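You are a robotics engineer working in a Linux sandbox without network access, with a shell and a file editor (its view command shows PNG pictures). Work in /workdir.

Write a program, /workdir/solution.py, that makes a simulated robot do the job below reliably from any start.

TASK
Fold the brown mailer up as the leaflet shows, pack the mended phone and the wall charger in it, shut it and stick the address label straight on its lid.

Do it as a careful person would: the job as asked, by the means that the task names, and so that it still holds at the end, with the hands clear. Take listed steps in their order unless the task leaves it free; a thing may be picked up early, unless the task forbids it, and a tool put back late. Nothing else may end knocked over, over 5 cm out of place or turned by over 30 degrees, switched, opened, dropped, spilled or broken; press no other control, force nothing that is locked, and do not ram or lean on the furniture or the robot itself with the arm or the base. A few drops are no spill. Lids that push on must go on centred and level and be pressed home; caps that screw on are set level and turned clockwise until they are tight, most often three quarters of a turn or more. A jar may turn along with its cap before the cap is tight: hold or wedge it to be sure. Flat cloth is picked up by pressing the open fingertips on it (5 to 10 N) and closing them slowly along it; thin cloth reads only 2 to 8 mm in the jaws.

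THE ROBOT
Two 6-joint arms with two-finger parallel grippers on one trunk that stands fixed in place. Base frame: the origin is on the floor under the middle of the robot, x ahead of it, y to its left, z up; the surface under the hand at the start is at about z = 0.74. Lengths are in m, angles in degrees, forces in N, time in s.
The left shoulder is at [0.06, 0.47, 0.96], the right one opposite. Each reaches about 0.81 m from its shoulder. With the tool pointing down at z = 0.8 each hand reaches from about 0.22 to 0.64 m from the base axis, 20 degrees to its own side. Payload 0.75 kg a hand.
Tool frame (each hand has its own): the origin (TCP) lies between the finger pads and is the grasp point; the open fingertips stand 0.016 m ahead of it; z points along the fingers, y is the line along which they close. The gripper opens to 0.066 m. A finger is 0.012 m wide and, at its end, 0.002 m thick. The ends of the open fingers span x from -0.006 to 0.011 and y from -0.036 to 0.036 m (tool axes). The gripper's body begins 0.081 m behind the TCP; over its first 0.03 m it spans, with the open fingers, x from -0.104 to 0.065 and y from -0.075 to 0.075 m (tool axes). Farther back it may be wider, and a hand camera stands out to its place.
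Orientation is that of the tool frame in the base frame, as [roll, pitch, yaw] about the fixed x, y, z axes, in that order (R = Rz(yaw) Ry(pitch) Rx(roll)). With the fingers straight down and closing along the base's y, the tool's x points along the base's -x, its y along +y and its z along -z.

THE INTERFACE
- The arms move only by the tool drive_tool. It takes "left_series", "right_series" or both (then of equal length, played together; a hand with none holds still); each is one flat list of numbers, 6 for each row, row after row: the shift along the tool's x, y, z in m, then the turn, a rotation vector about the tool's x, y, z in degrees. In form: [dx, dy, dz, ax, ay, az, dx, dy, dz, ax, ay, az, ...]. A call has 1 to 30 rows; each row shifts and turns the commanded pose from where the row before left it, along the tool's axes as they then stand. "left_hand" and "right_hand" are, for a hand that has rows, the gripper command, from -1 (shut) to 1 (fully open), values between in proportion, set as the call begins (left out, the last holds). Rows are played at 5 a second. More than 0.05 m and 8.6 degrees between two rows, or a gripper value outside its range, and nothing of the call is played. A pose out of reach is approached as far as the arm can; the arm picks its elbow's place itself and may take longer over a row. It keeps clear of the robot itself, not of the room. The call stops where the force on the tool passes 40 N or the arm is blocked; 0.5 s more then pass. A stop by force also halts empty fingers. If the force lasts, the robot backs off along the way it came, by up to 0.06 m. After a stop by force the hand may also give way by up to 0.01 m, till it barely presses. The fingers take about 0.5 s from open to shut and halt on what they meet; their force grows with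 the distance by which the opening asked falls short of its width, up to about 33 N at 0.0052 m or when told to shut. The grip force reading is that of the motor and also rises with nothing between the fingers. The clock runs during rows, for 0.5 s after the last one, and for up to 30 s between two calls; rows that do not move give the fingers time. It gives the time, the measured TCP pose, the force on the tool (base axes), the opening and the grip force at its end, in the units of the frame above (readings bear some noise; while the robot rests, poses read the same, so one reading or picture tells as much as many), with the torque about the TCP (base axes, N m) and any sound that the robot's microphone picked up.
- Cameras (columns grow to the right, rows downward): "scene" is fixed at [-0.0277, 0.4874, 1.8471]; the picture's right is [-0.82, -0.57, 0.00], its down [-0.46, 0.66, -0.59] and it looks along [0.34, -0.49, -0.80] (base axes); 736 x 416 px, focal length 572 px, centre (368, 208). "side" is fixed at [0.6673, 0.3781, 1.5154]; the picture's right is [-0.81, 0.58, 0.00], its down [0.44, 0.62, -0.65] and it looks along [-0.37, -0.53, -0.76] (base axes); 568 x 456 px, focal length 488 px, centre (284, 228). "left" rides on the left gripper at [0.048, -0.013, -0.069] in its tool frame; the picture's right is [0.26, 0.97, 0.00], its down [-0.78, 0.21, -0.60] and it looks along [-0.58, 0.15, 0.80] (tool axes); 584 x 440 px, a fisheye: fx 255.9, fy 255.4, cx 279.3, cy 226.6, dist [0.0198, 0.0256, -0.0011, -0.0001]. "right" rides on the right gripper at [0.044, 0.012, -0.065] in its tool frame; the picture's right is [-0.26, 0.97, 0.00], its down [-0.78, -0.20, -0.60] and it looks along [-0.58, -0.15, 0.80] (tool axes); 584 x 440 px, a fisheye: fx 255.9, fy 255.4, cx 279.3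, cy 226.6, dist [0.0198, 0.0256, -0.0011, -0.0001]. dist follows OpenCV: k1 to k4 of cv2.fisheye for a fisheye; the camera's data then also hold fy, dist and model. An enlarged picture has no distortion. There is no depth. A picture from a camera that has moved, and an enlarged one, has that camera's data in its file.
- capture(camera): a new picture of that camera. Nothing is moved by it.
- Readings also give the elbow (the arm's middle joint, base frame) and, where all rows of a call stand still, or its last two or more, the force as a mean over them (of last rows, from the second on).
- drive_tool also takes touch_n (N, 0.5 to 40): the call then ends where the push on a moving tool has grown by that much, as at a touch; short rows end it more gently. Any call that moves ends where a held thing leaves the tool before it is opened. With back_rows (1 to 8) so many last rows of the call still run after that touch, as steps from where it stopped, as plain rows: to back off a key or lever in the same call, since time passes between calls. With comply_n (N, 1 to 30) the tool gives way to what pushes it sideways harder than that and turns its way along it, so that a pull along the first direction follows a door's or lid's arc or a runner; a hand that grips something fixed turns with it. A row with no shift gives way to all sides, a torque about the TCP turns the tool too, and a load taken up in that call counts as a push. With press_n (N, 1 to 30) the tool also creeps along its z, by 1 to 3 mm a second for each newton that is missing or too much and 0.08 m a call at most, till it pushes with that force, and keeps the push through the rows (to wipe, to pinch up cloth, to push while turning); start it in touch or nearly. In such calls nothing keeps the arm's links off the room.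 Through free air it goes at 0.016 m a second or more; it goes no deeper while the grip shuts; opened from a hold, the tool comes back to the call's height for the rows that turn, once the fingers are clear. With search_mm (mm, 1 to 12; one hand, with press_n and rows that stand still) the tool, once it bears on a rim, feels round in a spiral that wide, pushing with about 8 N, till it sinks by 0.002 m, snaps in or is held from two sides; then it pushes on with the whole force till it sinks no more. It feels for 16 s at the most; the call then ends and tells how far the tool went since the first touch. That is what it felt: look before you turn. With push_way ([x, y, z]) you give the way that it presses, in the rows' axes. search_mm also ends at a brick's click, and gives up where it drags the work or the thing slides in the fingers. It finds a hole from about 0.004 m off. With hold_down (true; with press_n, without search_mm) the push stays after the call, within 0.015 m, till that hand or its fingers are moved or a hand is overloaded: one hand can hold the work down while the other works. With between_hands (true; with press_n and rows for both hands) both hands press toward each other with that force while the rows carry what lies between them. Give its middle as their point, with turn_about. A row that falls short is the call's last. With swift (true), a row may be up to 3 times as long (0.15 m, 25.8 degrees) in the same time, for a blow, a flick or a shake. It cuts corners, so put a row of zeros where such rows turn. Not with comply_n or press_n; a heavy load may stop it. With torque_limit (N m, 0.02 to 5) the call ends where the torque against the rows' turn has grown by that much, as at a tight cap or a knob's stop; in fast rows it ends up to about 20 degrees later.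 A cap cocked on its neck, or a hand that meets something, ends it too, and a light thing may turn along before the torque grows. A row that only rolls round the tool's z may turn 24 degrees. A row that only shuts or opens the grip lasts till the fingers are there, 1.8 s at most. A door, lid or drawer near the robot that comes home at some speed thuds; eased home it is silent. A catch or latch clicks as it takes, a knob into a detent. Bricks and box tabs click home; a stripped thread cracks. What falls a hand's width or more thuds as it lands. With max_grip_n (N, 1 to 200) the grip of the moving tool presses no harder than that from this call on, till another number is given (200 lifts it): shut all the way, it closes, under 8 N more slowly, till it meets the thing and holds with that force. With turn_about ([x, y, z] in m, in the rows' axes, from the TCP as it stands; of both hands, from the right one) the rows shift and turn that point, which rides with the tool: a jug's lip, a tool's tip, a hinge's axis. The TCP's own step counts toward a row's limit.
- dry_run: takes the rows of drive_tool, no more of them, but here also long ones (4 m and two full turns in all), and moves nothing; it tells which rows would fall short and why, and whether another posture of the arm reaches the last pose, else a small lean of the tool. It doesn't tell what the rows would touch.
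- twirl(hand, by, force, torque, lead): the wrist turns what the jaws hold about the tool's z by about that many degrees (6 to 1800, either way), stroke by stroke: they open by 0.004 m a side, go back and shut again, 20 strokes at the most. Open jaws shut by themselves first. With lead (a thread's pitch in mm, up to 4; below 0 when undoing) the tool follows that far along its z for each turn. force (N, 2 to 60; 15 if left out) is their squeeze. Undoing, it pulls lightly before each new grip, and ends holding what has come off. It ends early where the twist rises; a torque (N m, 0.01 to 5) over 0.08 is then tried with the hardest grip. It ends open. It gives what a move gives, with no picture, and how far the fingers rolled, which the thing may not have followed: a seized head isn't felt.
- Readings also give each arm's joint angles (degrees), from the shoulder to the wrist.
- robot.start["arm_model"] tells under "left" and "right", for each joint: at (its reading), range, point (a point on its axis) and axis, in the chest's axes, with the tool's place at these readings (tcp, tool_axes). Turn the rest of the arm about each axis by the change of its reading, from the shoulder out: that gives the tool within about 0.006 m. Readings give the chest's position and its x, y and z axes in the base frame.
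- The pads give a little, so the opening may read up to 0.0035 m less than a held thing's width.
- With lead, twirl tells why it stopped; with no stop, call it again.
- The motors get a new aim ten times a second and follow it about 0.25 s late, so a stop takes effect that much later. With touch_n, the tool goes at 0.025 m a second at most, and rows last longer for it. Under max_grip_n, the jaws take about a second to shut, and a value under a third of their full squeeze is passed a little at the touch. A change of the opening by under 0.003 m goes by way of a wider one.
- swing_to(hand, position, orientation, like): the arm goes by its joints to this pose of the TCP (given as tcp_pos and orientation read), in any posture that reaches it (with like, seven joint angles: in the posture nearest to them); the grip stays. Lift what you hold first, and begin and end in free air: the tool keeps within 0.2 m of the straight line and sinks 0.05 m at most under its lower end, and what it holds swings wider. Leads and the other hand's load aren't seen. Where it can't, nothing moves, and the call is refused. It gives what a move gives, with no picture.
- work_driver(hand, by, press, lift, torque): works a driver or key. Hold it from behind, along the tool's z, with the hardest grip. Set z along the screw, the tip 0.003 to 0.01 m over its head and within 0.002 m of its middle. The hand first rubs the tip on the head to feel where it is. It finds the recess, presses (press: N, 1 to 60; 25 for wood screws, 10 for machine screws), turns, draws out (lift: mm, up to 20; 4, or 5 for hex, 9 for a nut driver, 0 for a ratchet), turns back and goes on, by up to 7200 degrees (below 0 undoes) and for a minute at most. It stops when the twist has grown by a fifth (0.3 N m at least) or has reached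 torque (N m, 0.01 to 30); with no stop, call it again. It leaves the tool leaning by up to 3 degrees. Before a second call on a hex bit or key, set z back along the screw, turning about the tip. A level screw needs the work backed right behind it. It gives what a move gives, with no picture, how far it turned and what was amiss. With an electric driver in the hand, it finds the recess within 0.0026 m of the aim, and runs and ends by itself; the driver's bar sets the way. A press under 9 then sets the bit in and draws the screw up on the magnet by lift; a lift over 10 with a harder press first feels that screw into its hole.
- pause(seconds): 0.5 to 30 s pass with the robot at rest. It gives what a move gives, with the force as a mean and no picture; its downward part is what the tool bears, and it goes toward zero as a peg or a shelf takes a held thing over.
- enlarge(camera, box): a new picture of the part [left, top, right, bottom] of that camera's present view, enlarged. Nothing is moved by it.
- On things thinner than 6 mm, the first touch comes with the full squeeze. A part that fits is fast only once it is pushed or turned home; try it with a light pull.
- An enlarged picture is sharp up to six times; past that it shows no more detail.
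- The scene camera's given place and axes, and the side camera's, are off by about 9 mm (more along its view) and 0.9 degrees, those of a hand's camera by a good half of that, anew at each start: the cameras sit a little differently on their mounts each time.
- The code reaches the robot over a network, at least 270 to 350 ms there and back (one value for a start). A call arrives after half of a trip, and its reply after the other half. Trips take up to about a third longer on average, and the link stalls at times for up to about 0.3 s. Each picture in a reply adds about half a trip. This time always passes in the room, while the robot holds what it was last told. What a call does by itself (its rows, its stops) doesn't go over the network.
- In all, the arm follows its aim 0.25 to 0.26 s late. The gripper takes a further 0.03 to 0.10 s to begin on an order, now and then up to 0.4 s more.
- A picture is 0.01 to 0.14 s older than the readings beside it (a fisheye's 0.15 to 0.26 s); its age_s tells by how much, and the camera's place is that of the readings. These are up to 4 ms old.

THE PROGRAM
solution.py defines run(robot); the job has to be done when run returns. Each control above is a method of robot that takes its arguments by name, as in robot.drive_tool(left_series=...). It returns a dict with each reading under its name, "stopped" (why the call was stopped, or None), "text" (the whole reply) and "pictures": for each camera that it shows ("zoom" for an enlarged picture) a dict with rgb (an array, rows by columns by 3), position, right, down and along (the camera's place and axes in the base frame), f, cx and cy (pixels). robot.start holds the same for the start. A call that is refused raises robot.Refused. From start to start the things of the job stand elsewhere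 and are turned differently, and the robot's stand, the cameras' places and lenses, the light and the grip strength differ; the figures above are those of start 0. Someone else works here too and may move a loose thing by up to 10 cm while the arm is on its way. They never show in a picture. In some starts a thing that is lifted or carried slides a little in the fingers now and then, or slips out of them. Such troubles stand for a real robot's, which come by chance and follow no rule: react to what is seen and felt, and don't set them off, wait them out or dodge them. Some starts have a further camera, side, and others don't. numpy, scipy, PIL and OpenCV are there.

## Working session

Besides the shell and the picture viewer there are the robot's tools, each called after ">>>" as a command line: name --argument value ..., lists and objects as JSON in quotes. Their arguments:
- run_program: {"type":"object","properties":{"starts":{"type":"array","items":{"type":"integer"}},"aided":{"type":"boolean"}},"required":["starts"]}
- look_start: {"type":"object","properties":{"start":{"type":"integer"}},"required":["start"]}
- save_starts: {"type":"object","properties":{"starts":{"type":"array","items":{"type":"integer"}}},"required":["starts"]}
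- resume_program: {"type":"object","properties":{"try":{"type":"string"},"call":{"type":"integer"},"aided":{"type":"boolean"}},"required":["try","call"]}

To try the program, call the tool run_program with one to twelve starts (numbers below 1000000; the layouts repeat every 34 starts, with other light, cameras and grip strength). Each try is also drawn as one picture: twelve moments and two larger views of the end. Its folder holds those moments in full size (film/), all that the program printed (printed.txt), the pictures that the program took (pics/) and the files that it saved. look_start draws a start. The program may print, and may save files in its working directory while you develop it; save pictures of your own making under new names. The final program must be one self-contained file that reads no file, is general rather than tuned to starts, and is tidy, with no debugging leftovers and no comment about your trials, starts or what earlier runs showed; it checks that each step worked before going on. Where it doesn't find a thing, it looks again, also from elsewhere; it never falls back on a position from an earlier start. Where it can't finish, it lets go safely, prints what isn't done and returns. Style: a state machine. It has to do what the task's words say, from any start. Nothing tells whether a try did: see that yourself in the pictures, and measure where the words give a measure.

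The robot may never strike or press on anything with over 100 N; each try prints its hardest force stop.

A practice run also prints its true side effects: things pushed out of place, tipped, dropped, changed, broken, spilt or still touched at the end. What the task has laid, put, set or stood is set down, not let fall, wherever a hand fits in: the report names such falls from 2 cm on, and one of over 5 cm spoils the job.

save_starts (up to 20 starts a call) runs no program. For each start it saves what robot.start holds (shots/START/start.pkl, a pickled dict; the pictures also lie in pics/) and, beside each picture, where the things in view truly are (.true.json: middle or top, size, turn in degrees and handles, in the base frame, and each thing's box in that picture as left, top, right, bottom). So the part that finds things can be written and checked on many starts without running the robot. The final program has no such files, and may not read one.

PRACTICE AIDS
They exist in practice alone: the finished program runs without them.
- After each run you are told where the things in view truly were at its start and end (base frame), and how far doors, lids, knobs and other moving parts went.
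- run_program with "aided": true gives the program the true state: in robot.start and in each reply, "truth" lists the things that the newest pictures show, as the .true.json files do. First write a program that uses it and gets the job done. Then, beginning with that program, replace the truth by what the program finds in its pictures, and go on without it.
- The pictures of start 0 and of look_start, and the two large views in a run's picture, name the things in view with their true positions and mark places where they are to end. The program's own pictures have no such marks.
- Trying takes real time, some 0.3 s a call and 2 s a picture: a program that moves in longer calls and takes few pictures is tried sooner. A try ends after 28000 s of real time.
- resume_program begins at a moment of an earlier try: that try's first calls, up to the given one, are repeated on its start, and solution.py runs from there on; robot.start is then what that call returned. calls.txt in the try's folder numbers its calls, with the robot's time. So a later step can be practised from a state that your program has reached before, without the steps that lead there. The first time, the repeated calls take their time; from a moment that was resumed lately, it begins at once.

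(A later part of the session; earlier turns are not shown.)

```bash
cd /workdir; cat src/plan.py src/dev5.py src/truth5.py src/run5.py
```

```text
# ---------------------------------------------------------------- making room to work

PLACES = grid(np.arange(0.25, 0.425, 0.0125), np.arange(-0.26, 0.17, 0.02), np.arange(-135, -44, 5))
RESTS = grid(np.arange(0.22, 0.62, 0.02), np.arange(-0.5, 0.05, 0.02), np.arange(-180, 180, 30))
FLOOR = np.column_stack([PANELS['floor'].outline, np.zeros(4)])
AMPLE = 0.016
HALF_TURNS = (np.eye(4), np.diag([-1., -1, 1, 1]))
GOODS = ('phone', 'charger')
DRAG_SPOTS = ((115, 20), (115, -25), (105, 80), (100, 165), (58, 85), (58, 160), (58, 20))


def outline_points(folds):
    frames = np.array(list(panel_poses(folds).values()))
    return (np.einsum('nij,nj->ni', frames[RIM_PANEL, :3, :3], RIM) + frames[RIM_PANEL, :3, 3])[RIM_CREASE == 0][::3]


def footprint(name):
    return lattice(*np.outer(SIZES[name][:2], [-0.5, 0.5]), (0.008, 0.008), step=0.012)


class Planner(Sight):
    """Chooses places at which the hands can do a step, and moves the mailer and the goods there.

    A need is a hand, its pose in the frame of a thing and its opening."""

    def __init__(self, robot):
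        super().__init__(robot)
        self.holder, self.held, self.borrowed = None, None, None

    def card_margin(self, frames, but=(), off=()):
        """The room round the mailer at each of many frames; it is also to keep off open hands at the poses off."""
        edges = self.room.clearance(carried(frames, outline_points(self.folds)), but).min(1)
        margin = np.minimum(edges, self.room.support(carried(frames, FLOOR)).min(1))
        for T in off:
            k = np.flatnonzero(margin > -0.01)
            X = carried(frames[k], card_points(np.eye(4), self.folds)[::5])
            margin[k] = np.minimum(margin[k], hand_distance(T, OPEN, X.reshape(-1, 3)).reshape(X.shape[:2]).min(1).clip(0.018) - 0.013)
        return margin

    def hand_margin(self, frames, needs, margin=AMPLE, but=()):
        """The room that the needs leave, at most the given margin, for each of many frames."""
        frames = np.array(frames)
        margin = np.minimum(margin, np.full(len(frames), AMPLE))
        for side, T, _ in needs:
            k = np.flatnonzero(margin > -0.01)
            if len(k):
                margin[k] = np.minimum(margin[k], (self.arm[side].ease(frames[k] @ T) - 4) * 0.002)
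            if T[2, 3] < 0.004:
                margin[k] = np.minimum(margin[k], self.room.support(carried(frames[k], apply(T, FINGERTIPS))).min(1))
        for side, T, gap in needs:
            k = np.flatnonzero(margin > -0.01)
            X = carried(frames[k], hand_points(T, gap))
            stand = np.maximum(X[..., 0] - STAND_FRONT - 0.004, X[..., 2] - STAND_TOP).min(1)
            margin[k] = np.min([margin[k], 2 * stand, self.room.clearance(X, but).min(1) - 0.003], axis=0)
        return margin

    def best_place(self, ways, but=(), off=()):
        """Of several ways, each a list of needs, the one with most room; the place for it and its margin."""
        here = where(self.box)
        places = np.vstack([here, PLACES])
        frames = frames_at(places)
        card = np.minimum(self.card_margin(frames, but, off), AMPLE)
        tight = max(0, 0.004 - self.card_margin(frames[:1], but)[0])
        held = [self.grasp(self.holder)] if self.holder else []
        for f in (1, 0.8, 0.6, 0.4, 0.2):
            k = 1 + np.flatnonzero(card[1:] > -0.01)
            passing = frames_at(here + f * (places[k] - here))
            card[k] = np.minimum(card[k], 3 * (self.card_margin(passing, but) + tight))
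            if f in (1, 0.6):
                card[k] = self.hand_margin(passing, held, card[k], but)
        cost = 0.03 * np.linalg.norm((places - here) * [1, 1, 0.002], axis=1) + 1e-4 * np.abs(places[:, 2] + 90)
        cost[0] -= 0.007
        margins = np.array([self.hand_margin(frames, needs, card, but) for needs in ways.values()])
        scores = np.minimum(margins, 10 * margins) - cost - 0.001 * np.arange(len(ways))[:, None]
        way, k = np.unravel_index(scores.argmax(), scores.shape)
        return list(ways)[way], frames[k] if k else None, margins[way, k]

    def make_room(self, ways, off=()):
        """Move the mailer to where one of the ways can be done. Gives that way."""
        for _ in range(6):
            way, place, margin = self.best_place(ways, (), off)
            if margin < 0.0049 and set(GOODS) & set(self.room.things):
                other_way, other_place, wider = self.best_place(ways, GOODS)
                if wider > margin + 0.005:
                    end = self.box if other_place is None else other_place
                    self.clear_away(np.vstack([card_points(between(self.box, end, f), self.folds) for f in np.linspace(0, 1, 5)]
                                              + [hand_points(end @ T, gap) for _, T, gap in ways[other_way]]))
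            print('room',way,None if place is None else where(place)*[1e3,1e3,1],round(margin*1000))  #dev
            if margin < -0.004:
                raise Trouble('there is no room to work')
            if place is None:
                return way
            if not self.holder and self.folds['front'] > 65 and self.folds['lid'] < 60:
                holds = [(s, holding(s, self.folds['front'], u), 0.036) for u in (45, 0, -45) for s in SIDES]
                self.take_hold(*self.roomiest(holds, [self.box, place], [1, 0.2])[0][:2])
                continue
            self.move(place)
            if self.hand_margin([self.box], ways[way], self.card_margin(self.box[None], (), off))[0] > min(0.005, margin - 0.003):
                return way
        raise Trouble('the mailer does not go where it is put')

    # ---- moving the mailer

    def grasp(self, side):
        return side, inv(self.box) @ self.arm[side].T, self.arm[side].gap

    def look(self, *creases, near=None):
        super().look(*creases, near=near)
        self.held = self.grasp(self.holder)[1] if self.holder else None

    def follow(self):
        """The mailer has gone along with the hand that holds it."""
        self.box = on_table(*where(self.arm[self.holder].T @ inv(self.held)))

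    def roomiest(self, needs, frames, weights=1):
        """Of several needs, the one with most room at all the frames, and its margin; earlier ones are liked better."""
        margins = np.array([(AMPLE + (self.hand_margin(frames, [need]) - AMPLE) * weights).min() for need in needs])
        k = np.argmax(np.minimum(margins, 10 * margins) - 0.001 * np.arange(len(needs)))
        return needs[k], margins[k]

    def reach(self, side, T, gap):
        """Travel to a pose in the mailer's frame, and make sure that the mailer is still there."""
        before = self.box
        self.travel(side, self.box @ T, gap)
        if not self.holder:
            self.look(near=side)
            if np.divide(apart(before, self.box), (0.012, 4)).max() > 1:
                raise Trouble('the mailer has been moved')

    def press(self, force, *needs):
        """Set fingertips on the card and bear down."""
        for side, T, gap in needs:
            self.reach(side, raised(T, 18), gap)
        self.go({side: [self.box @ raised(T, h) for h in (6, 2, -1.5)] for side, T, _ in needs}, step=0.005)
        self.bear_down(force, *(side for side, _, _ in needs))

    def carry(self, sides, place, weight, friction):
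        """Move the hands that are on the mailer so that it comes to a place."""
        grasps = {s: inv(self.box) @ self.arm[s].goal for s in sides}
        pull = {s: (place @ T - self.box @ T)[:3, 3] for s, T in grasps.items()}
        self.go({}, force={s: friction * d / (np.linalg.norm(d) + 0.01) - weight * UP for s, d in pull.items()})
        self.go({s: [between(self.box, place, f) @ T for f in (0.25, 0.5, 0.75, 1)] for s, T in grasps.items()}, step=0.013, turn=4)
        self.box = place
        self.settle(*sides, within=0.004, tries=2)

    def move(self, place):
        """Take the mailer to a place, or as far toward it as there is room: by its front wall, or by pressing on it."""
        if self.holder:
            self.park(OTHER[self.holder], beside=place)
            self.relax(self.holder)
            self.carry([self.holder], place, 1, 0)
            return self.look()
        if self.folds['lid'] > 60:
            choices = [[(s, hand(s, [0, 0, 61], (10, 0), 180, low=True), 0.06) for s in BOTH]]
        else:
            spots = DRAG_SPOTS[:None if self.folds['back'] < 8 else 2]
            choices = [[(s, on_card(s, u, v, (20, lean)), 0) for u, v in spots for lean in (-10, 15)] for s in SIDES]
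        for part in (1, 0.6, 0.3):
            frames = [between(self.box, place, part * f) for f in (0, 0.5, 1)]
            needs, margins = zip(*(self.roomiest(choice, frames) for choice in choices))
            if min(margins) > 0:
                break
        sides = [side for side, _, _ in needs]
        self.park(*SIDES)
        self.press(6, *needs)
        for _ in range(3):
            self.carry(sides, frames[-1], 6, 3 / len(sides))
            self.look()
            if np.divide(apart(self.box, frames[-1]), (0.004, 2)).max() < 1:
                break
        self.lift_off(*sides)
        self.park(*sides)
        self.look()

    def take_hold(self, side, T):
        self.park(OTHER[side])
        self.reach(side, backed(T, 50), 0.036)
        self.work(side, [T], step=0.015)
        self.settle(side, within=0.002)
        if self.close(side, 0, wait=4) < 0.0008:
            raise Trouble('the front wall is not between the fingers')
        self.holder, self.folds['front'] = side, 90
        self.look()

    def hold(self, side, u=45, lean=25):
        """Have the front wall between the fingers of this hand."""
        if self.holder == side and apart(self.grasp(side)[1], holding(side, 90, u, lean))[0] < 0.015:
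            return
        self.make_room({side: [(side, holding(side, 80, u, lean), 0.036)]})
        self.let_go()
        self.take_hold(side, holding(side, self.folds['front'], u, lean))

    def let_go(self):
        side, self.holder = self.holder, None
        if side:
            self.relax(side)
            self.close(side, 0.036)
            self.back_off(side)
            self.park(side)
            self.look('front')

    # ---- moving the goods

    def grip_margin(self, name, frames, lean, mailer=True):
        """The room for the hand to grip a thing at each of many frames; the mailer may be left out."""
        margin = self.hand_margin(frames, [('right', gripping(lean, z), OPEN) for z in (5, 50)], but=[name])
        card, k = card_points(self.box, self.folds), np.flatnonzero(margin > -0.01)
        if mailer and len(k):
            X = carried(np.array(frames)[k], np.vstack([hand_points(gripping(lean, z), OPEN)[::2] for z in (5, 50)]))
            near = cKDTree(card[card[:, 2] > TABLE + 0.006]).query(X, distance_upper_bound=0.04)[0]
            margin[k] = np.minimum(margin[k], near.min(1) - 0.014)
        return margin

    def grips(self, name, mailer=True):
        """The ways to pick a thing up: for each lean of the hand that has room, the frame in which to grip it."""
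        frames = [self.room.things[name] @ turn for turn in HALF_TURNS]
        margins = {lean: self.grip_margin(name, frames, lean, mailer) for lean in (8, -8, 20, -20)}
        return {lean: frames[margin.argmax()] for lean, margin in margins.items() if margin.max() > 0.002}

    def rest_margin(self, name, frames):
        """The room round a thing at each of many frames."""
        rim = carried(frames, footprint(name))
        card = cKDTree(card_points(self.box, self.folds)[:, :2]).query(rim[..., :2])[0] - 0.008
        return np.min([self.room.support(rim) - 0.006, self.room.clearance(rim, [name]), card], axis=0).min(1)

    def fetch(self, name):
        """Slide a thing that cannot be gripped where it lies to a spot nearby where it can."""
        here = where(self.room.things[name])
        shifts = grid(np.arange(-0.12, 0.121, 0.012), np.arange(-0.12, 0.121, 0.012), [0])
        margin = np.max([self.grip_margin(name, frames_at(here + shifts) @ turn, 8) for turn in HALF_TURNS], axis=0)
        margin = np.min([margin] + [self.rest_margin(name, frames_at(here + f * shifts)) + 0.02 * (1 - f) for f in (0.3, 0.6, 1)], axis=0)
        shift = shifts[np.argmax(margin - 0.05 * np.linalg.norm(shifts, axis=1))]
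        print('fetch',name,here*[1e3,1e3,1],shift*1e3,round(margin.max()*1000))  #dev
        ends = [on_table(*here[:2] + d, -90) for d in (0, shift[:2])]
        top = SIZES[name][2] * 1000
        tips = [('right', hand('right', [0, 0, top], lean, low=True), 0) for lean in ((10, 0), (0, 25), (35, -30))]
        T = max(tips, key=lambda need: self.hand_margin(ends, [need], but=[name]).min())[1]
        self.travel('right', raised(ends[0] @ T, 20), 0)
        self.settle('right', within=0.003)
        self.go({'right': [raised(ends[0] @ T, h) for h in (5, -1)]}, step=0.005)
        self.go({}, force={'right': 20 * shift - 4 * UP}, wait=1)
        self.go({'right': raised(ends[1] @ T, -1)}, step=0.01)
        self.lift_off('right')
        self.room.things[name] = on_table(*here + shift)
        self.park('right')
        raise Again

    def pick(self, name, lean):
        arm = self.arm['right']
        frame = self.grips(name)[lean]
        self.travel('right', frame @ gripping(lean, 45), OPEN)
        self.settle('right', within=0.003)
        found = self.find(name, near='right')
        found = min((found @ turn for turn in HALF_TURNS), key=lambda F: apart(F, frame)[1])
        if np.divide(apart(found, frame), (0.015, 12)).max() > 1:
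            raise Trouble(f'the {name} has been moved')
        self.go({'right': found @ gripping(lean, 25)})
        self.settle('right', within=0.0015)
        self.go({'right': found @ gripping(lean, 5)}, step=0.008)
        if abs(self.close('right', 0, wait=5) - SIZES[name][1]) > 0.007:
            raise Trouble(f'the {name} is not between the fingers')
        self.borrowed, arm.load = ('right', arm.goal), (inv(arm.goal) @ self.room.things.pop(name), SIZES[name])

    def put(self, name, T, height):
        """Set the held thing down from above, so that the hand ends at a pose."""
        self.go({'right': raised(self.arm['right'].goal, height)}, step=0.015)
        self.travel('right', raised(T, height))
        self.settle('right', within=0.002)
        self.go({'right': raised(T, 22)}, step=0.015)
        self.go({'right': T}, step=0.006, wait=1)
        if abs(self.arm['right'].gap - SIZES[name][1]) > 0.007:
            raise Slipped(f'the {name} has slipped out')
        self.close('right', min(OPEN, self.arm['right'].gap + 0.007), wait=3)
        self.borrowed = None
        self.go({'right': raised(T, 20)}, step=0.008)
        self.go({'right': raised(T, height + 10)})

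    def clear_away(self, used):
        """If one of the goods lies near these points, set it aside."""
        used = used[used[:, 2] < TABLE + 0.04]
        away = {name: block_distance(T, SIZES[name], used).min() for name, T in self.room.things.items() if name in GOODS}
        name = min(away, key=away.get)
        if away[name] > 0.012:
            return
        self.let_go()
        self.find(name)
        lean = next(iter(self.grips(name)), None)
        if lean is None:
            self.fetch(name)
        frames = frames_at(RESTS)
        margin = np.minimum(self.grip_margin(name, frames, lean), self.rest_margin(name, frames) - 0.008)
        free = cKDTree(used[:, :2]).query(carried(frames, footprint(name))[..., :2])[0].min(1)
        k = np.argmax(np.minimum(free, 0.1) + 20 * np.minimum(margin, 0.006))
        print('aside',name,RESTS[k],free[k],margin[k])  #dev
        if margin[k] > 0 and free[k] > max(away[name], 0) + 0.006:
            self.pick(name, lean)
            self.put(name, frames[k] @ gripping(lean, 5.5), 30)
            self.room.things[name] = frames[k]
            self.park('right')
            raise Again

import pickle,zlib,time,traceback,sys
np.set_printoptions(precision=1,suppress=True,linewidth=170)
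_out=[]; _print=print
def print(*a): _out.append(' '.join(str(x) for x in a))
SHORT={'back wall':'back','front wall':'front','tuck flap':'tuck','lid':'lid'}
for _n in SIDES: SHORT.update({_n+' '+a:_n+' '+b for a,b in (('outer wall','outer'),('wall top','top'),('inner wall','inner'),('front ear','front ear'),('back ear','back ear'),('lid wing','wing'))})
LONG={'phone':'mended phone','charger':'wall charger','label':'address label'}
def abbr(k): return k.replace('left ','L').replace('right ','R').replace('front ear','fear').replace('back ear','bear')
class Spy:
    def __init__(s,robot):
        s.r=robot; s.start=robot.start; s.Refused=robot.Refused; s.truth={}; s.when={}; s.n=0; s.t=0; s.note(robot.start); s.snaps={}; s.looks=[]; s.log=[]
        if 'arm_model' not in s.start: s.start={**s.start,**pickle.loads(zlib.decompress(RESUME[2]))}
    def note(s,r):
        for t in r.get('truth') or []: n=t['name'].replace('brown mailer ',''); s.truth[n]=t; s.when[n]=s.n
        if 't' in r: s.t=r['t']
        for k in r:
            if 'sound' in k or 'heard' in k: print(f'  #{s.n} SOUND',r[k])
        if r.get('stopped'): print(f'  #{s.n} STOP',r['stopped'][:90])
    def __getattr__(s,n):
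        def f(**k):
            r=getattr(s.r,n)(**k); s.n+=1; s.note(r); s.log.append((s.n,n,k,{a:b for a,b in r.items() if a not in('pictures','text','truth')})); return r
        return f
    def ang(s,since=-1): return {SHORT[k]:v['now'] for k,v in s.truth.items() if k in SHORT and s.when[k]>=since}
    def box(s):
        m=s.truth['brown mailer']; A=[];Bp=[]; last=max(s.when[n] for n in s.truth if n in SHORT or n=='brown mailer')
        for n,t in s.truth.items():
            if s.when[n]<last: continue
            sg=-1 if 'left' in n else 1; n=n.replace('left ','').replace('right ','')
            c={'outer wall':(88.3,0),'back wall':(0,51.5),'front wall':(0,-51.5)}.get(n)
            if c: A.append((sg*c[0]/1000,c[1]/1000)); Bp.append(t['pivot'][:2])
            if n=='brown mailer': A.append((0,0)); Bp.append(t['centre'][:2])
        if len(A)<3: return on_table(*m['centre'][:2],m['yaw'])
        A=np.array(A)@[1,1j];Bp=np.array(Bp)@[1,1j]; a=np.angle(np.sum((Bp-Bp.mean())*np.conj(A-A.mean()))); t=Bp.mean()-A.mean()*np.exp(1j*a)
        return on_table(t.real,t.imag,np.degrees(a))
    def thing(s,n): t=s.truth[LONG[n]]; return on_table(*t['centre'][:2],t['yaw'])
_Job=Job
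class Job(_Job):
    def __init__(s,robot):
        _Job.__init__(s,robot); s.D=np.eye(4); s.shown={}; s.now='survey'
        if RESUME:
            d=pickle.loads(zlib.decompress(RESUME[1])); robot.n=RESUME[0]; robot.truth=d.pop('truth'); robot.when=dict.fromkeys(robot.truth,0); robot.note(robot.start)
            for h,a in d.pop('arms').items(): s.arm[h].__dict__.update(a)
            things=d.pop('things'); s.__dict__.update(d); s.room=Room(*s.relief,things)
        s.aided=bool(robot.truth)
    def snap(s):
        if s.room: s.robot.snaps[s.robot.n]=zlib.compress(pickle.dumps({**{k:v for k,v in s.__dict__.items() if k not in ('arm','robot','room','cameras')},'truth':s.robot.truth,'things':s.room.things,
            'arms':{h:{k:v for k,v in a.__dict__.items() if k!='chain'} for h,a in s.arm.items()}}))
    def picture(s,name,data):
        p=_Job.picture(s,name,data); p.n=s.robot.n; p.meta={k:v for k,v in data.items() if k!='rgb'}; return p
    def keep(s,kind,P,**k):
        r=s.robot; t={'box':s.D@r.box(),'folds':r.ang(),'fresh':list(r.ang(P[0].n)),'things':{n:r.truth.get(l) for n,l in LONG.items()},'D':s.D,'tilt':r.truth['brown mailer']['tilt']} if s.aided else None
        r.looks.append(dict(kind=kind,state=s.now,pics=[(p.n,p.name,p.q,p.T,np.float32(p.balls),p.meta) for p in P],box=s.box,folds=dict(s.folds),truth=t,holder=s.holder,
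            things=dict(s.room.things) if s.room else {},hands={h:(a.T,a.gap) for h,a in s.arm.items()},**k))
    def calibrate(s,P):
        n=_Job.calibrate(s,P)
        if s.aided: s.D=s.box@inv(s.robot.box())
        print('cal',n,s.trusted,(where(s.box)-where(inv(s.D)@s.box))*[1e3,1e3,1]); s.keep('cal',P); return n
    def st(s,tag='',*hs):
        o=''; r=s.robot; s.snap()
        for h in hs or SIDES:
            a=s.arm[h]; g=(inv(s.box)@a.goal)[:3,3]*1000; p=(inv(s.box)@a.T)[:3,3]*1000
            o+=f" {h[0]} {p[0]:.0f},{p[1]:.0f},{p[2]:.0f} e({p[0]-g[0]:.0f},{p[1]-g[1]:.0f},{p[2]-g[2]:.0f}) g{a.gap*1000:.1f}/{a.squeeze:.0f}"
        print(f" #{r.n} {abbr(tag)}{o}",s.news())
    def news(s):
        if not s.aided: return ''
        r=s.robot; D=where(inv(s.box)@s.D@r.box())*[1e3,1e3,1]; tilt=r.truth['brown mailer']['tilt']; new={k:v for k,v in r.ang().items() if abs(v-s.shown.get(k,0))>2}; s.shown.update(new)
        return (f"box({D[0]:.0f},{D[1]:.0f},{D[2]:.0f}{',t%d'%tilt if tilt else ''}) " if abs(D).max()>1.5 or tilt else '')+' '.join(f"{abbr(k)}={v:.0f}" for k,v in new.items())
    def find_all(s,P):
        th={n:s.D@s.robot.thing(n) for n in LONG}; th['feeder']=th['label']@pose([0,.045,0]); return th
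    def find(s,name,near=None):
        P=s.pictures_of(apply(s.room.things[name],footprint(name))+SIZES[name]*UP); s.keep('find',P,name=name,near=near)
        T=s.room.things[name]=s.D@s.robot.thing(name)
        if name=='label': s.room.things['feeder']=T@pose([0,.045,0])
        return T
    def label_in_hand(s,grip):
        P=s.pictures_of(apply(s.box@LABEL_SPOT,footprint('label'))); s.keep('inhand',P,grip=grip); t=s.robot.truth['address label']
        print('inhand',apply(inv(s.arm['left'].T@label_in_fingers(grip))@s.D,t['centre'])*1000,t['yaw']-where(inv(s.D)@s.box)[2]); return np.eye(4)
    def check_label(s):
        P=s.pictures_of(apply(s.box@LABEL_SPOT,footprint('label'))); s.keep('stuck',P); t=s.robot.truth['address label']
        print('label',apply(inv(s.robot.box()),t['centre'])*1000,t['yaw']-where(s.robot.box())[2],t['size'])
    def check_packed(s,name,T):
        P=s.pictures_of(apply(T,footprint(name))); s.keep('packed',P,name=name,T=T); t=s.robot.truth[LONG[name]]
        print('packed',apply(inv(s.robot.box()),t['centre'])*1000,round(t['yaw']-where(s.robot.box())[2]),t['tilt'])
def _look(s,*creases,near=None):
    P=s.pictures_of(card_points(s.box,s.folds)); s.keep('look',P,creases=creases,near=near); n=s.news()
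    if n: print(f'  #{s.robot.n} look',n)
    s.box=s.D@s.robot.box(); s.folds.update(s.robot.ang(P[0].n))
Sight.look=_look
def _wrap(name):
    f=getattr(Job,name)
    def g(s):
        if name!='recover': s.now=name; s.snap(); print(f'== #{s.robot.n} t{s.robot.t:.0f} {name}')
        if name==STOP: raise SystemExit
        try: return f(s)
        except (Trouble,s.robot.Refused) as e: print('  !!',[(x.name,x.lineno) for x in traceback.extract_tb(e.__traceback__)][1:4],s.news()); raise
    setattr(Job,name,g)
for _n in 'survey clear_table crease_walls stand_front stand_back fold_ears fold_sides fold_wings fold_tuck pack shut stick_label press_label recover'.split(): _wrap(_n)
if RESUME: Job.survey=lambda s:START or s.now
_Room=Room.__init__
def _room(s,table,heights,things): _Room(s,table,heights,things); JOBS[-1].relief=table,np.float16(heights)
Room.__init__=_room; JOBS=[]; _ji=Job.__init__
def _jinit(s,robot): JOBS.append(s); _ji(s,robot)
Job.__init__=_jinit; _run=run
def run(robot):
    robot=Spy(robot)
    try: _run(robot); print(f'== #{robot.n} t{robot.t:.0f} end',{abbr(k):round(v) for k,v in robot.ang().items()})
    except SystemExit: pass
    except Exception: print([(f.name,f.lineno) for f in traceback.extract_tb(sys.exc_info()[2])][1:],repr(sys.exc_info()[1])[:200])
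    finally:
        keep={k:v for k,v in robot.start.items() if k in('arm_model','chest position')}; keep['pictures']={c:{**v,'rgb':v['rgb']*0} for c,v in JOBS[-1].cameras.items()}
        pickle.dump((robot.log,robot.looks),open('log.pkl','wb')); pickle.dump((robot.snaps,zlib.compress(pickle.dumps(keep))),open('snaps.pkl','wb')); open('out.txt','w').write('\n'.join(_out)+'\n')
```

```bash
cd /workdir; cat src/eyes.py src/sight.py; cat tools/env.py
```

```text
# ---------------------------------------------------------------- pictures

def camera_pose(data):
    return pose(data['position'], squared_up(np.column_stack([data['right'], data['down'], data['along']])))


class Picture:
    """A picture, the pose of its camera, and where in it card, bare table and the robot are."""

    def __init__(self, data, T, balls):
        self.T, self.balls = T, balls
        self.f, self.centre = np.array([data['f'], data.get('fy', data['f'])]), np.array([data['cx'], data['cy']]) - 0.5
        self.dist = np.array(data['dist']) if data.get('model') == 'fisheye' else None
        self.rgb = cv2.GaussianBlur(data['rgb'].astype(np.float32), (0, 0), 0.8)
        red, blue = self.rgb[..., 0], self.rgb[..., 2]
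        self.warmth = (red - blue) / (red + blue + 20)
        bluish = (self.warmth < -0.2) & (blue > 55)
        self.table = np.float32(bluish & (blue > 0.55 * np.median(blue[bluish] if bluish.any() else 0)))
        self.kind = np.float32((self.warmth > 0.13) & (red > 40)) - bluish
        self.mask_robot()

    def mask_robot(self):
        self.clear = np.ones(self.rgb.shape[:2], np.float32)
        C = apply(inv(self.T), self.balls[:, :3])
        far = np.linalg.norm(C, axis=1)
        shown = (C[:, 2] > 0.3 * far) & (far > 2.5 * self.balls[:, 3])
        size = self.balls[:, 3] * self.f[0] / (far if self.dist is not None else np.maximum(C[:, 2], 0.01))
        for px, r in zip(self.pixels(self.balls[shown, :3]), size[shown]):
            cv2.circle(self.clear, (int(px[0]), int(px[1])), int(r) + 1, 0, -1)
        if self.dist is not None:
            rows, columns = np.indices(self.clear.shape)
            self.clear[np.hypot(columns - self.centre[0], rows - self.centre[1]) > 1.06 * self.f[0]] = 0

    def pixels(self, X):
        C = (X - self.T[:3, 3]) @ self.T[:3, :3]
        if self.dist is None:
            return C[..., :2] / np.maximum(C[..., 2:], 1e-3) * self.f + self.centre
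        r = np.linalg.norm(C[..., :2], axis=-1, keepdims=True) + 1e-9
        angle = np.minimum(np.arctan2(r, C[..., 2:]), 1.6)
        return C[..., :2] / r * angle * np.polyval([*self.dist[::-1], 1], angle ** 2) * self.f + self.centre

    def read(self, image, px):
        """An image's values at these pixels; zero outside it."""
        flat = np.float32(px).reshape(-1, 2)
        padded = np.vstack([flat, np.zeros((1000 - len(flat) % 1000, 2), np.float32)]).reshape(-1, 1000, 2)
        values = cv2.remap(image, padded, None, cv2.INTER_LINEAR)
        return values.reshape(-1, *image.shape[2:])[:len(flat)].reshape(px.shape[:-1] + image.shape[2:])

    def at(self, image, X):
        px = self.pixels(X)
        return (self.read(image, px).T * self.read(self.clear, px).T).T


def from_above(pictures, images, height):
    """The images of all pictures as a map of the plane at this height, and how many show each place."""
    X = grid(MAP_X, MAP_Y, [TABLE + height])
    total = sum(p.at(image, X) for p, image in zip(pictures, images))
    count = sum(p.at(p.clear, X) for p in pictures)
    return (np.float32(v).reshape(len(MAP_X), len(MAP_Y)) for v in (total / np.maximum(count, 1), count))


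def best_match(layers, yaws):
    """Where on the maps their templates (points with weights) fit best: the score and the pose."""
    best = (-np.inf, None)
    for yaw in yaws:
        score = 0
        for chart, points, weights in layers:
            cells = np.round(points[:, :2] @ rot([0, 0, np.radians(yaw)])[:2, :2].T / CELL).astype(int)
            half = np.abs(cells).max()
            kernel = np.zeros((2 * half + 1,) * 2, np.float32)
            np.add.at(kernel, tuple((cells + half).T), weights)
            score = score + cv2.filter2D(chart, -1, kernel, borderType=cv2.BORDER_CONSTANT)
        i, j = np.unravel_index(score.argmax(), score.shape)
        if score[i, j] > best[0]:
            best = (score[i, j], on_table(MAP_X[i], MAP_Y[j], yaw))
    return best


def find_blank(pictures):
    """Roughly where the flat blank lies: card within its outline, table round it."""
    chart, _ = from_above(pictures, [p.kind for p in pictures], CARD)
    card = card_points(np.eye(4), {})
    ring = (RIM + 0.016 * RIM_OUT)[RIM_CREASE == 0]
    ring = ring[~np.any([inside(p.outline, ring) for p in PANELS.values()], axis=0)]
    layers = [(chart, card, 0.5 / len(card)), (chart, ring, -0.5 / len(ring))]
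    yaw = where(best_match(layers, range(-180, 180, 6))[1])[2]
    return best_match(layers, yaw + np.arange(-4, 5))


def relief(pictures, box, things):
    """The table's outline, and the heights of what stands on it: space through which table or blank shows is empty."""
    panels = [apply(box, np.insert(along_outline(p.outline, 0.002)[0], 2, CARD, 1)) for p in PANELS.values()]
    masks = []
    for p in pictures:
        blank = np.zeros(p.clear.shape, np.uint8)
        for outline in panels:
            cv2.fillPoly(blank, [np.int32(p.pixels(outline).clip(-999, 2000))], 1)
        masks.append(np.maximum(p.table, cv2.dilate(blank, np.ones((5, 5))) * (p.warmth > -0.3) * (p.rgb[..., 0] > 45)))
    cells, shape = grid(MAP_X, MAP_Y, [TABLE]), (len(MAP_X), len(MAP_Y))
    parts = ndimage.label(ndimage.binary_opening((sum(p.at(p.table, cells) for p in pictures) > 1.5).reshape(shape), iterations=3))[0]
    main = np.bincount(parts[parts > 0]) > 0.15 * np.bincount(parts[parts > 0]).max()
    table = cv2.fillPoly(np.zeros(shape, np.uint8), [cv2.convexHull(np.int32(np.argwhere(main[parts])[:, ::-1]))], 1) > 0
    loose = np.min([block_distance(T, SIZES[name], cells) for name, T in things.items()] + [np.ones(len(cells))], axis=0)
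    heights, taken = np.zeros(len(cells)), np.flatnonzero(ndimage.binary_erosion(table, iterations=3).ravel() & (loose > 0.018))
    for z in np.r_[0.004, np.arange(0.01, 0.1, 0.01), np.arange(0.1, 0.33, 0.025)]:
        taken = taken[sum(p.at(mask, cells[taken] + z * UP) for p, mask in zip(pictures, masks)) < 1.5]
        heights[taken] = z + 0.004
    return table, ndimage.grey_opening(heights.reshape(shape), 2)


def match_edges(picture, box, folds, reach):
    """For the mailer's edges in view: the points, their normals in the picture, where the picture has them, and their panels."""
    X, out, along, panels = edges_in_view(folds, apply(inv(box), picture.T[:3, 3]))
    px, outward, ahead = (picture.pixels(apply(box, X + 1e-4 * d)) for d in (0, out, along))
    normal = (ahead - px)[:, ::-1] * [1, -1]
    normal *= (np.sign(np.sum(normal * (outward - px), 1)) / (np.linalg.norm(normal, axis=1) + 1e-12))[:, None]
    steps = np.arange(-reach - 5, reach + 6)
    line = px[:, None] + steps[:, None] * normal[:, None]
    red, warmth, clear = (picture.read(image, line) for image in (picture.rgb[..., 0], picture.warmth, picture.clear))
    drop = (red[:, 4:-6] - red[:, 6:-4]) / (red[:, 3:-7] + 25)
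    card = np.clip(np.minimum(warmth[:, 2:-8], warmth[:, :-10]) / 0.08 - 1, 0, 1) * (red[:, 2:-8] > 45)
    score = np.minimum(drop * card, 0.2) * (drop * card > 0.05) * (np.minimum(clear[:, :-10], clear[:, 10:]) > 0.99)
    score *= (drop >= np.roll(drop, 1, 1)) & (drop >= np.roll(drop, -1, 1))
    score[:, [0, -1]] = 0
    found = np.flatnonzero(score.any(1))
    k = (score[found] * np.exp(-0.5 * (steps[5:-5] / reach) ** 2)).argmax(1)
    a, b, c = (drop[found, k + i] for i in (-1, 0, 1))
    shift = k - reach + 0.5 * (a - c) / np.minimum(a - 2 * b + c, -1e-6)
    return apply(box, X[found]), normal[found], px[found] + shift[:, None] * normal[found], panels[found]


def edge_errors(picture, X, normal, target):
    """How many pixels each point is from its edge, and how that changes as the point moves."""
    px = picture.pixels(X)
    slope = np.column_stack([np.sum((picture.pixels(X + 1e-5 * e) - px) * normal, 1) / 1e-5 for e in np.eye(3)])
    return np.sum((px - target) * normal, 1), slope


def turn_to_blank(picture, box):
    """Turn a picture's camera, coarsely, to where the blank's outline has card inside and table outside."""
    X, out, _, _ = edges_in_view({}, apply(inv(box), picture.T[:3, 3]))
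    width = 0.03 * np.linalg.norm(apply(box, X) - picture.T[:3, 3], axis=1)[:, None]
    sides = apply(box, np.array([X - width * out, X + width * out])[:, ::4])
    kind, start = cv2.GaussianBlur(picture.kind * picture.clear, (0, 0), 3), picture.T

    def score(turn):
        picture.T = start @ pose(R=rot(turn))
        inner, outer = picture.read(kind, picture.pixels(sides))
        return np.minimum(inner, -outer).clip(0).sum()
    span = np.arange(-9, 9.1, 1.5)
    score(max(np.radians(grid(span, span, [-5, 0, 5])), key=score))


def fit_to_blank(picture, box, reaches):
    """Move a picture's camera till the blank's edges fit. Gives the fit's weight matrix and how many points fit."""
    start, prior = picture.T, np.diag(np.repeat([0.02, 0.1], 3) ** -2.)
    for reach in reaches:
        X, normal, target, _ = match_edges(picture, box, {}, reach)
        for k in range(5):
            error, slope = edge_errors(picture, X, normal, target)
            slope = slope @ picture.T[:3, :3]
            J = -np.hstack([slope, np.cross(apply(inv(picture.T), X), slope)])
            weight = (1 + (error / max(0.5, reach / (3 + 1.5 * k))) ** 2) ** -2 / max(1, reach / 4) ** 2
            H = J.T @ (J * weight[:, None]) + prior
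            picture.T = picture.T @ nudge(-np.linalg.solve(H, J.T @ (weight * error) + prior @ deviation(start, picture.T)))
    return H, np.sum(np.abs(error) < 1)

# ---------------------------------------------------------------- seeing

# Hand poses from which a hand's camera looks at the blank: tip (mm), lean, spin.
VIEWS = (((260, 60, 190), (0, -15), -90), ((150, 10, 150), (45, 0), -90), ((110, 130, 160), (30, -30), -90),
         ((0, 70, 150), (40, -15), -140), ((70, 90, 150), (20, 5), 180), ((130, 60, 210), (5, -20), 185),
         ((120, 30, 150), (10, 10), -90), ((40, 30, 160), (20, -25), -20), ((110, 50, 150), (10, -5), 35),
         ((60, 40, 220), (25, -10), -60))
# How far off joints, arm base, hand camera and fixed camera may be.
ARM_DOUBT = np.r_[np.radians([1.5, 1, 1, 3, 2, 4]), [0.003] * 3, np.radians([0.4] * 3), [0.005] * 3, np.radians([0.5] * 3)]
CAMERA_DOUBT = np.r_[0.008, 0.008, 0.015, np.radians([0.9] * 3)]


class Sight(Bench):
    """Finds the true places of cameras, hands and things."""

    def __init__(self, robot):
        super().__init__(robot)
        self.cameras = robot.start['pictures']
        self.fixed = [name for name in self.cameras if name not in SIDES]
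        self.nominal = {name: camera_pose(data) for name, data in self.cameras.items()}
        for side, arm in self.arm.items():
            self.nominal[side] = inv(arm.measured @ TIP) @ self.nominal[side]
        self.mount, self.trusted = dict(self.nominal), []

    def eye(self, name, q=None):
        return self.arm[name].true(q) @ self.mount[name] if name in SIDES else self.mount[name]

    def picture(self, name, data):
        q = self.arm[name].q if name in SIDES else None
        picture = Picture(data, self.eye(name, q), np.vstack([STAND_BALLS] + [arm.balls() for arm in self.arm.values()]))
        picture.name, picture.q = name, q
        return picture

    def capture(self, name):
        return self.picture(name, self.robot.capture(camera=name)['pictures'][name])

    def close_up(self, name, X):
        """A fixed camera's enlarged picture of these points."""
        whole = self.picture(name, self.cameras[name])
        px, size = whole.pixels(X), np.array(whole.clear.shape[::-1])
        half = size / 2 * np.clip(((np.ptp(px, axis=0) + 30) / size).max(), 0.25, 0.9)
        middle = np.clip((px.min(0) + px.max(0)) / 2, half, size - half)
        box = np.r_[middle - half, middle + half].astype(int).tolist()
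        return self.picture(name, self.robot.enlarge(camera=name, box=box)['pictures']['zoom'])

    def share_in_view(self, name, X):
        picture = self.picture(name, self.cameras[name])
        return picture.at(picture.clear, X).mean()

    def tour(self):
        """Pictures of the blank and its surroundings from all cameras, with the hands high above the table."""
        frame = on_table(np.clip(self.box[0, 3], 0.29, 0.33), np.clip(self.box[1, 3], -0.12, 0.08), -90)
        card, pictures, best = card_points(self.box, {}), [], dict.fromkeys(self.fixed, -1)
        self.park(*SIDES)
        for side in SIDES:
            for T in [frame @ hand(side, *view) for view in VIEWS] + [self.parking(side)]:
                if self.arm[side].ease(T[None])[0] > 3:
                    self.travel(side, T, OPEN)
                    pictures.append(self.capture(side))
                for name in self.fixed:
                    share = self.share_in_view(name, card)
                    if share > best[name] + 0.2:
                        best[name] = share
                        pictures += [self.capture(name), self.close_up(name, card)]
        return pictures

    def adjust(self, x):
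        """Take these corrections for the blank, the arms and the cameras."""
        self.box = on_table(*x[:3])
        for (side, arm), d in zip(self.arm.items(), x[3:39].reshape(2, 18) * ARM_DOUBT):
            shoulder = pose(arm.chain.points[1])
            arm.offset, arm.base = d[:6], shoulder @ nudge(d[6:12]) @ inv(shoulder)
            self.mount[side] = self.nominal[side] @ nudge(d[12:])
        for name, d in zip(self.fixed, x[39:].reshape(-1, 6) * CAMERA_DOUBT):
            self.mount[name] = self.nominal[name] @ nudge(d)

    def calibrate(self, pictures):
        """Find the corrections under which all pictures show the blank in one place. Gives how many of a hand's do, at least."""
        x = np.r_[where(self.box), np.zeros(36 + 6 * len(self.fixed))]
        self.adjust(x)
        for p in pictures:
            turn_to_blank(p, self.box)
        for reaches in ((14, 10, 7, 5, 3, 3), (7, 5, 3, 3), (4, 3, 3)):
            fits = []
            for p in pictures:
                H, count = fit_to_blank(p, self.box, reaches)
                doubt = 4 * np.linalg.inv(H) + np.diag(np.repeat([0.0003, 0.001], 3) ** 2)
                if count > 40:
                    fits.append((p, inv(self.box) @ p.T, np.linalg.inv(np.linalg.cholesky(doubt))))

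            def misfits(x):
                self.adjust(x)
                return np.array([W @ deviation(self.box @ T, self.eye(p.name, p.q)) for p, T, W in fits]).reshape(-1, 6)

            def residuals(x):
                r = misfits(x)
                return np.r_[(r / (1 + np.sum(r * r, 1, keepdims=True) / 25) ** 0.4).ravel(), x[3:]]
            x = least_squares(residuals, x, x_scale=np.r_[0.003, 0.003, 0.5, np.ones(len(x) - 3)], max_nfev=25).x
            agree = np.linalg.norm(misfits(x), axis=1) < 8
            for p in pictures:
                p.T = self.eye(p.name, p.q)
        sound = Counter(fit[0].name for ok, fit in zip(agree, fits) if ok)
        self.trusted = [name for name in self.fixed if sound[name]]
        return min(sound[side] for side in SIDES)

    def pictures_of(self, X, hands=SIDES):
        """Pictures from these hands' cameras, and from the fixed ones that have the points in view."""
        return [self.capture(side) for side in hands] + [self.close_up(c, X) for c in self.trusted if self.share_in_view(c, X) > 0.25]
import sys,pickle,glob,json,time; RESUME=None
import os
for f in ('base','motion','shape','card','room','eyes','poses','bench','sight','plan','job'):
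    if os.path.exists(f'/workdir/src/{f}.py'): exec(compile(open(f'/workdir/src/{f}.py').read(),f,'exec'))
np.set_printoptions(precision=3,suppress=True,linewidth=170)
def things(k):
    out={}
    for f in glob.glob(f'/workdir/shots/{k%34}/pics/*.true.json'):
        for t in json.load(open(f))['things']: out[t['name']]=t
    return out
def start(k): return pickle.load(open(f'/workdir/shots/{k}/start.pkl','rb'))
def sheet(ims,cols,w,path='/workdir/view/a.png'):
    ims=[np.ascontiguousarray(np.clip(i,0,255).astype(np.uint8)) for i in ims]; ims=[cv2.cvtColor(i,cv2.COLOR_GRAY2RGB) if i.ndim==2 else i for i in ims]
    ims=[cv2.resize(i,(w,int(w*i.shape[0]/i.shape[1])),interpolation=cv2.INTER_AREA) for i in ims]; h=max(i.shape[0] for i in ims)
    ims=[np.pad(i,((0,h-i.shape[0]),(0,0),(0,0))) for i in ims]; ims+=[ims[0]*0]*(-len(ims)%cols)
    cv2.imwrite(path,np.vstack([np.hstack(ims[i:i+cols]) for i in range(0,len(ims),cols)])[...,::-1])
def tag(im,t): im=np.ascontiguousarray(np.clip(im,0,255).astype(np.uint8)); cv2.putText(im,str(t),(3,18),0,.6,(255,255,0),2); return im
def load_tour(d,noside=False):
    class R: start=pickle.load(open(d+'/start.pkl','rb'))
    if noside: R.start['pictures'].pop('side',None)
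    g=Job(R); g.box=find_blank([g.picture(n,x) for n,x in g.cameras.items()])[1]; P=[]
    for n,q,balls,data in pickle.load(open(d+'/tour.pkl','rb')):
        if noside and n=='side': continue
        p=Picture(data,g.eye(n,q),balls); p.name,p.q,p.raw=n,q,data['rgb']; P.append(p)
    return g,P
def overlay(p,box,folds,reach=3,scale=1):
    im=cv2.resize(p.raw,None,fx=scale,fy=scale,interpolation=cv2.INTER_CUBIC).astype(np.float32); im[...,1]+=40*(1-cv2.resize(p.clear,None,fx=scale,fy=scale)); im=np.clip(im,0,255).astype(np.uint8)
    X,*_=edges_in_view(folds,apply(inv(box),p.T[:3,3]))
    for q in p.pixels(apply(box,X)): cv2.circle(im,tuple(((q.clip(-9,3000)+.5)*scale).astype(int)),1,(255,0,0),-1)
    return im
TOURS={int(d.split('start')[1]):d for d in glob.glob('/workdir/runs/071_*')}

def cal(k):
    g,P=load_tour(TOURS[k]); box,mount,arms=pickle.load(open(TOURS[k]+'/cal.pkl','rb'))
    g.box,g.mount=box,mount
    for s,(o,b) in arms.items(): g.arm[s].offset,g.arm[s].base=o,b
    for p in P: p.T=g.eye(p.name,p.q)
    return g,P
```

```bash
cd /workdir; sed -n '/def raise_front/,/def stand_front/p' src_ctx7/job.py; sed -n '/def crease_back/,/def stand_back/p' src_ctx7/job.py; grep -n -A8 'def tipping\|def across_front' src_ctx7/poses.py; cat tools/rooms.py; cat tools/fake.py; ls exp old | head -60
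```

```text
    def raise_front(self):
        """Grip the flat front wall between its crease and its edge, lever it up and pinch it."""
        self.look('front')
        side, u = self.make_room({(s, u): [(s, across_front(s, u, a), OPEN) for a in (-3.5, 25, 53)]
                                  for u in (25, 60, -25, -60) for s in BOTH})
        arm = self.arm[side]
        at = lambda *args, **more: across_front(side, u, *args, **more)
        self.park(OTHER[side])
        self.reach(side, at(z=18 + 59 * sind(self.folds['front']), v=-51.3), OPEN)
        self.work(side, [at(z=16, v=-51.3)], step=0.015)
        self.work(side, [at(z=7, v=-51.3)], step=0.004)
        self.settle(side)
        self.work(side, [at(v=-51.3)], step=0.003)
        self.bear_down(17 if self.folds['front'] < 20 else 10, side)
        if self.folds['front'] > 20:
            self.close(side, 0.042, 7, wait=7)
        elif self.close(side, 0.045, 15, wait=7) > 0.058:
            self.close(side, 0.045, 25, wait=4)
            self.close(side, 0.045, 15)
        for _ in range(4):
            gap = arm.gap * 1000
            self.st('squeezed', side)  #dev
            if gap < 46:
                break
            self.work(side, [at(a, gap=gap) for a in range(3, 28, 6)])
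            if arm.gap * 1000 < gap - 6:
                self.close(side, OPEN)
                raise Slipped('the front wall has slipped')
            self.work(side, [at(a, gap=gap) for a in range(33, 54, 5)], (0, 0, -12), turn=6)
            self.st('turned', side)  #dev
            self.work(side, [at(53, v=-51.5)], (0, 0, -10), OPEN, wait=1, sliding=True)
            self.work(side, [at(a, v=-51.5) for a in range(45, -1, -5)], turn=6)
            self.close(side, 0.042, 7, wait=7)
        self.close(side, 0.036, 7)
        self.bear_down(3, side)
        if not 0.0008 < self.close(side, 0, wait=5) < 0.008:
            raise Slipped('the front wall is not between the fingers')
        self.folds['front'], self.holder = 90, side
        self.box = self.box @ pose([0, (inv(self.box) @ arm.T)[1, 3] + 0.0515, 0])
        self.expect(70, 'front')
        return 'crease_back'

    def crease_back(self):
        """With the back wall held flat, tip the floor up by the front wall."""
        if not self.holder:
            return 'raise_front'
        side, other = self.holder, OTHER[self.holder]
        grasp = self.grasp(side)[1]
        spot = (other, on_card(other, max(45, 20 - SIGN[side] * grasp[0, 3] * 1000), 95, (28, 8)), 0)
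        self.make_room({side: [spot] + [(side, tipping(grasp, a), 0) for a in (40, 84)]})
        grasp = self.grasp(side)[1]
        self.press(12, spot)
        self.work(side, [tipping(grasp, a) for a in [*range(4, 85, 8), 70, 55, 40]], (0, 0, 0), step=0.016)
        self.st('tipped')  #dev
        self.relax(other)
        self.go({other: self.box @ hand(other, [120, 60, 110], (28, 0)), side: self.box @ tipping(grasp, 20)}, step=0.02)
        self.work(side, [tipping(grasp, a) for a in (10, 0)], step=0.016)
        self.folds['back'] = 39
        self.park(other)
        self.expect(22, 'back')
        return 'stand_front'

    def stand_front(self):
    def crease_back(self):
        """With the back wall held flat, tip the floor up by the front wall."""
        if not self.holder:
            return 'raise_front'
        side, other = self.holder, OTHER[self.holder]
        grasp = self.grasp(side)[1]
        spot = (other, on_card(other, max(45, 20 - SIGN[side] * grasp[0, 3] * 1000), 95, (28, 8)), 0)
        self.make_room({side: [spot] + [(side, tipping(grasp, a), 0) for a in (40, 84)]})
        grasp = self.grasp(side)[1]
        self.press(12, spot)
        self.work(side, [tipping(grasp, a) for a in [*range(4, 85, 8), 70, 55, 40]], (0, 0, 0), step=0.016)
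        self.st('tipped')  #dev
        self.relax(other)
        self.go({other: self.box @ hand(other, [120, 60, 110], (28, 0)), side: self.box @ tipping(grasp, 20)}, step=0.02)
        self.work(side, [tipping(grasp, a) for a in (10, 0)], step=0.016)
        self.folds['back'] = 39
        self.park(other)
        self.expect(22, 'back')
        return 'stand_front'

    def stand_front(self):
        """Push the front wall over, with the floor held down, so far that it stays upright."""
        floor = lambda s: (s, on_card(s, 50, 32, (22, 0)), 0)
        self.folds['front'] = min(self.folds['front'], 46) if self.holder else self.folds['front']
        side = self.make_room({s: [floor(OTHER[s]), (s, before_front(s, 35), 0), (s, on_front(s, 155), 0)] for s in BOTH})
        other = OTHER[side]
        self.let_go()
        self.press(16, floor(other))
        start = self.folds['front']
        self.travel(side, self.box @ raised(before_front(side, start), 45), 0)
        self.work(side, [before_front(side, start)], step=0.015)
        self.settle(side, within=0.002)
        for a in (a for a in (60, 90, 120, 140, 150, 155) if a > start):
            push = 2.5 * self.box[:3, :3] @ [0, sind(a), cosd(a)]
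            self.go({side: [self.box @ on_front(side, x) for x in np.linspace(start, a, 4)[1:]]}, step=0.012,
                    force={side: push, other: -16 * UP - push * [0.3, 0.3, 0]})
            start = a
        self.st('front')  #dev
        self.go({side: [self.box @ on_front(side, a) for a in np.linspace(155, 70, 8)]}, force={side: np.zeros(3), other: -16 * UP})
        self.work(side, [raised(on_front(side, 70), 40)])
        self.folds['front'] = 80
        self.lift_off(other)
        self.park(other, side)
        self.expect(72, 'front')
        return 'stand_back'

    def stand_back(self):
37:def across_front(side, u, lean=-3.5, z=1.5, v=-52.3, gap=66):
38-    """The open hand across the flat front wall, turned about the fingertip that stands in its crease."""
39-    return hand(side, [u, v, z], (0, lean), 0, (0, 1), gap)
40-
41-
42:def tipping(grasp, a):
43-    """The hand that holds the front wall, with the floor tipped up about the back crease."""
44-    return pose([grasp[0, 3], 0.0515 - 0.103 * cosd(a), 0.103 * sind(a) + 0.001], grasp[:3, :3])
45-
46-
47-def before_front(side, a):
48-    return hand(side, [25, -75.5 - 59 * cosd(a), max(8, 59 * sind(a) - 18)], (22, 0))
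49-
50-
EASELS=pickle.load(open('/workdir/tools/easels.pkl','rb'))
def approx(k):
    class R: start=start(k)
    g=Planner(R); T=things(k); m=T['brown mailer']; g.box=on_table(*m['centre'][:2],m['yaw'])
    e,tab=EASELS[k]; h=np.zeros(e.shape,np.uint8); cv2.fillPoly(h,[cv2.convexHull(np.argwhere(e)[:,::-1].astype(np.int32))],1)
    H=np.minimum(.3,ndimage.distance_transform_edt(h)*.004*3.5)
    f=lambda n:on_table(*T[n]['centre'][:2],T[n]['yaw'])
    th={'phone':f('mended phone'),'charger':f('wall charger'),'label':f('address label'),'feeder':f('address label')@pose([0,.045,0])}
    H[(MAP_X[:,None]>.42)&(MAP_X[:,None]<.6)&(MAP_Y>th['feeder'][1,3]+.09)]=.1
    g.room=Room(tab>0,H,th); return g
exec(open('/workdir/tools/env.py').read()); exec(open('/workdir/tools/rooms.py').read())
import traceback
V='-v' in sys.argv
_print=print
def print(*a):
    if V: _print('   ',*a)
    elif a[0] in('aside',): G.notes.append('aside '+a[1])
    elif a[0]=='route': G.notes.append(f'r{a[1]}/{a[2]}')
    elif a[0]=='room' and a[3]<4: G.notes.append(f'{G.state}:m{a[3]}')
def callers(): return [f.name for f in traceback.extract_stack()]
class Fake(Job):
    def st(s,*a): pass
    def look(s,*a,**k): pass
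    def find(s,n,**k): return s.room.things[n]
    def label_in_hand(s,g): return np.eye(4)
    def check_label(s): pass
    def check_packed(s,*a): pass
    def let_go(s):
        if s.holder and s.state=='stand_front': s.folds['front']=45
        elif s.holder: s.folds['front']=82
        Job.let_go(s)
    def fetch(s,n): s.notes.append('fetch '+n); Job.fetch(s,n)
    def close(s,side,gap,most=200,wait=2):
        c=callers(); a=s.arm[side]; a.grip=gap; a.load=None
        if gap==0: gap=SIZES[s.cur][1] if 'pick' in c else .002
        if 'raise_front' in c and 'make_room' not in c and gap==.045 and most==15: gap=.057
        a.gap=gap; s.rows+=wait+3; return gap
    def pick(s,n,l): s.cur=n; Job.pick(s,n,l)
    def lead(s,aims,grip=None,force=None,free=False,wait=0,sliding=False,**o):
        n=max(map(len,aims.values())); s.rows+=n+wait+4; c=callers()
        for h,g in (grip or {}).items():
            if g!=s.arm[h].grip: s.arm[h].gap=g
            s.arm[h].grip=g
        for h,f in (force or {}).items(): s.arm[h].force=np.array(f,float)
        for i in range(n):
            for h,p in aims.items(): s.arm[h].q=s.arm[h].aim=p[i]
            for h in aims:
                a=s.arm[h]; b=s.arm[OTHER[h]]; P=hand_points(a.T,a.gap); C=hand_points(a.true(a.drive(a.q,a.force)+SAG*a.chain.weight(a.q)),a.gap)
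                m={'stand':np.maximum(C[:,0]-.179,C[:,2]-.86).min(),'obst':s.room.clearance(P,['label']*('take_label' in c or 'stick_label' in c)+([s.cur] if 'pick' in c else [])+list(GOODS)*('fetch' in c)).min(),
                   'hands':hand_distance(b.T,b.gap,P).min()-.004,'table':P[56:,2].min()-TABLE-.005,'ease':a.ease(a.T[None])[0]/1000}
                for k,v in m.items():
                    key=f"{s.state}/{[x for x in c if x not in('lead','go','work','callers')][-1]}:{h[0]}:{k}"
                    if v<-.0015: s.bad[key]=min(s.bad.get(key,0),round(v*1000))
for k in [int(a) for a in sys.argv[1:] if a!='-v']:
    a=approx(k); G=g=Fake(a.robot); g.box,g.room=a.box,a.room; g.rows=0; g.bad={}; g.notes=[]; g.state='clear_table'; t=time.time(); g.cur=''
    for h,arm in g.arm.items(): arm.q=arm.aim=arm.posture(g.parking(h))
    n=0
    while g.state!='done':
        print(g.state)
        try: g.state=getattr(g,g.state)()
        except Again:
            n+=1
            if n>6: g.notes.append('LOOP'); break
        except Exception as e:
            g.notes.append(f'FAIL {g.state} {[(f.name,f.lineno) for f in traceback.extract_tb(e.__traceback__)][1:]} {e!r}'); break
    _print(k,f'{g.rows/5:.0f}s cpu{time.time()-t:.0f}',g.notes,g.bad,flush=True)
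exp:
e1.py
e10.py
e11.py
e2.py
e3.py
e4.py
e5.py
e6.py
e7.py
e8.py
e9.py
f1.py
f2.py
f3.py
f4.py
slit.py

old:
cal12.py
dev0.py
dev1.py
dev2.py
dev3.py
dev4.py
fold.py
kin0.py
prim0.py
vis0.py
```

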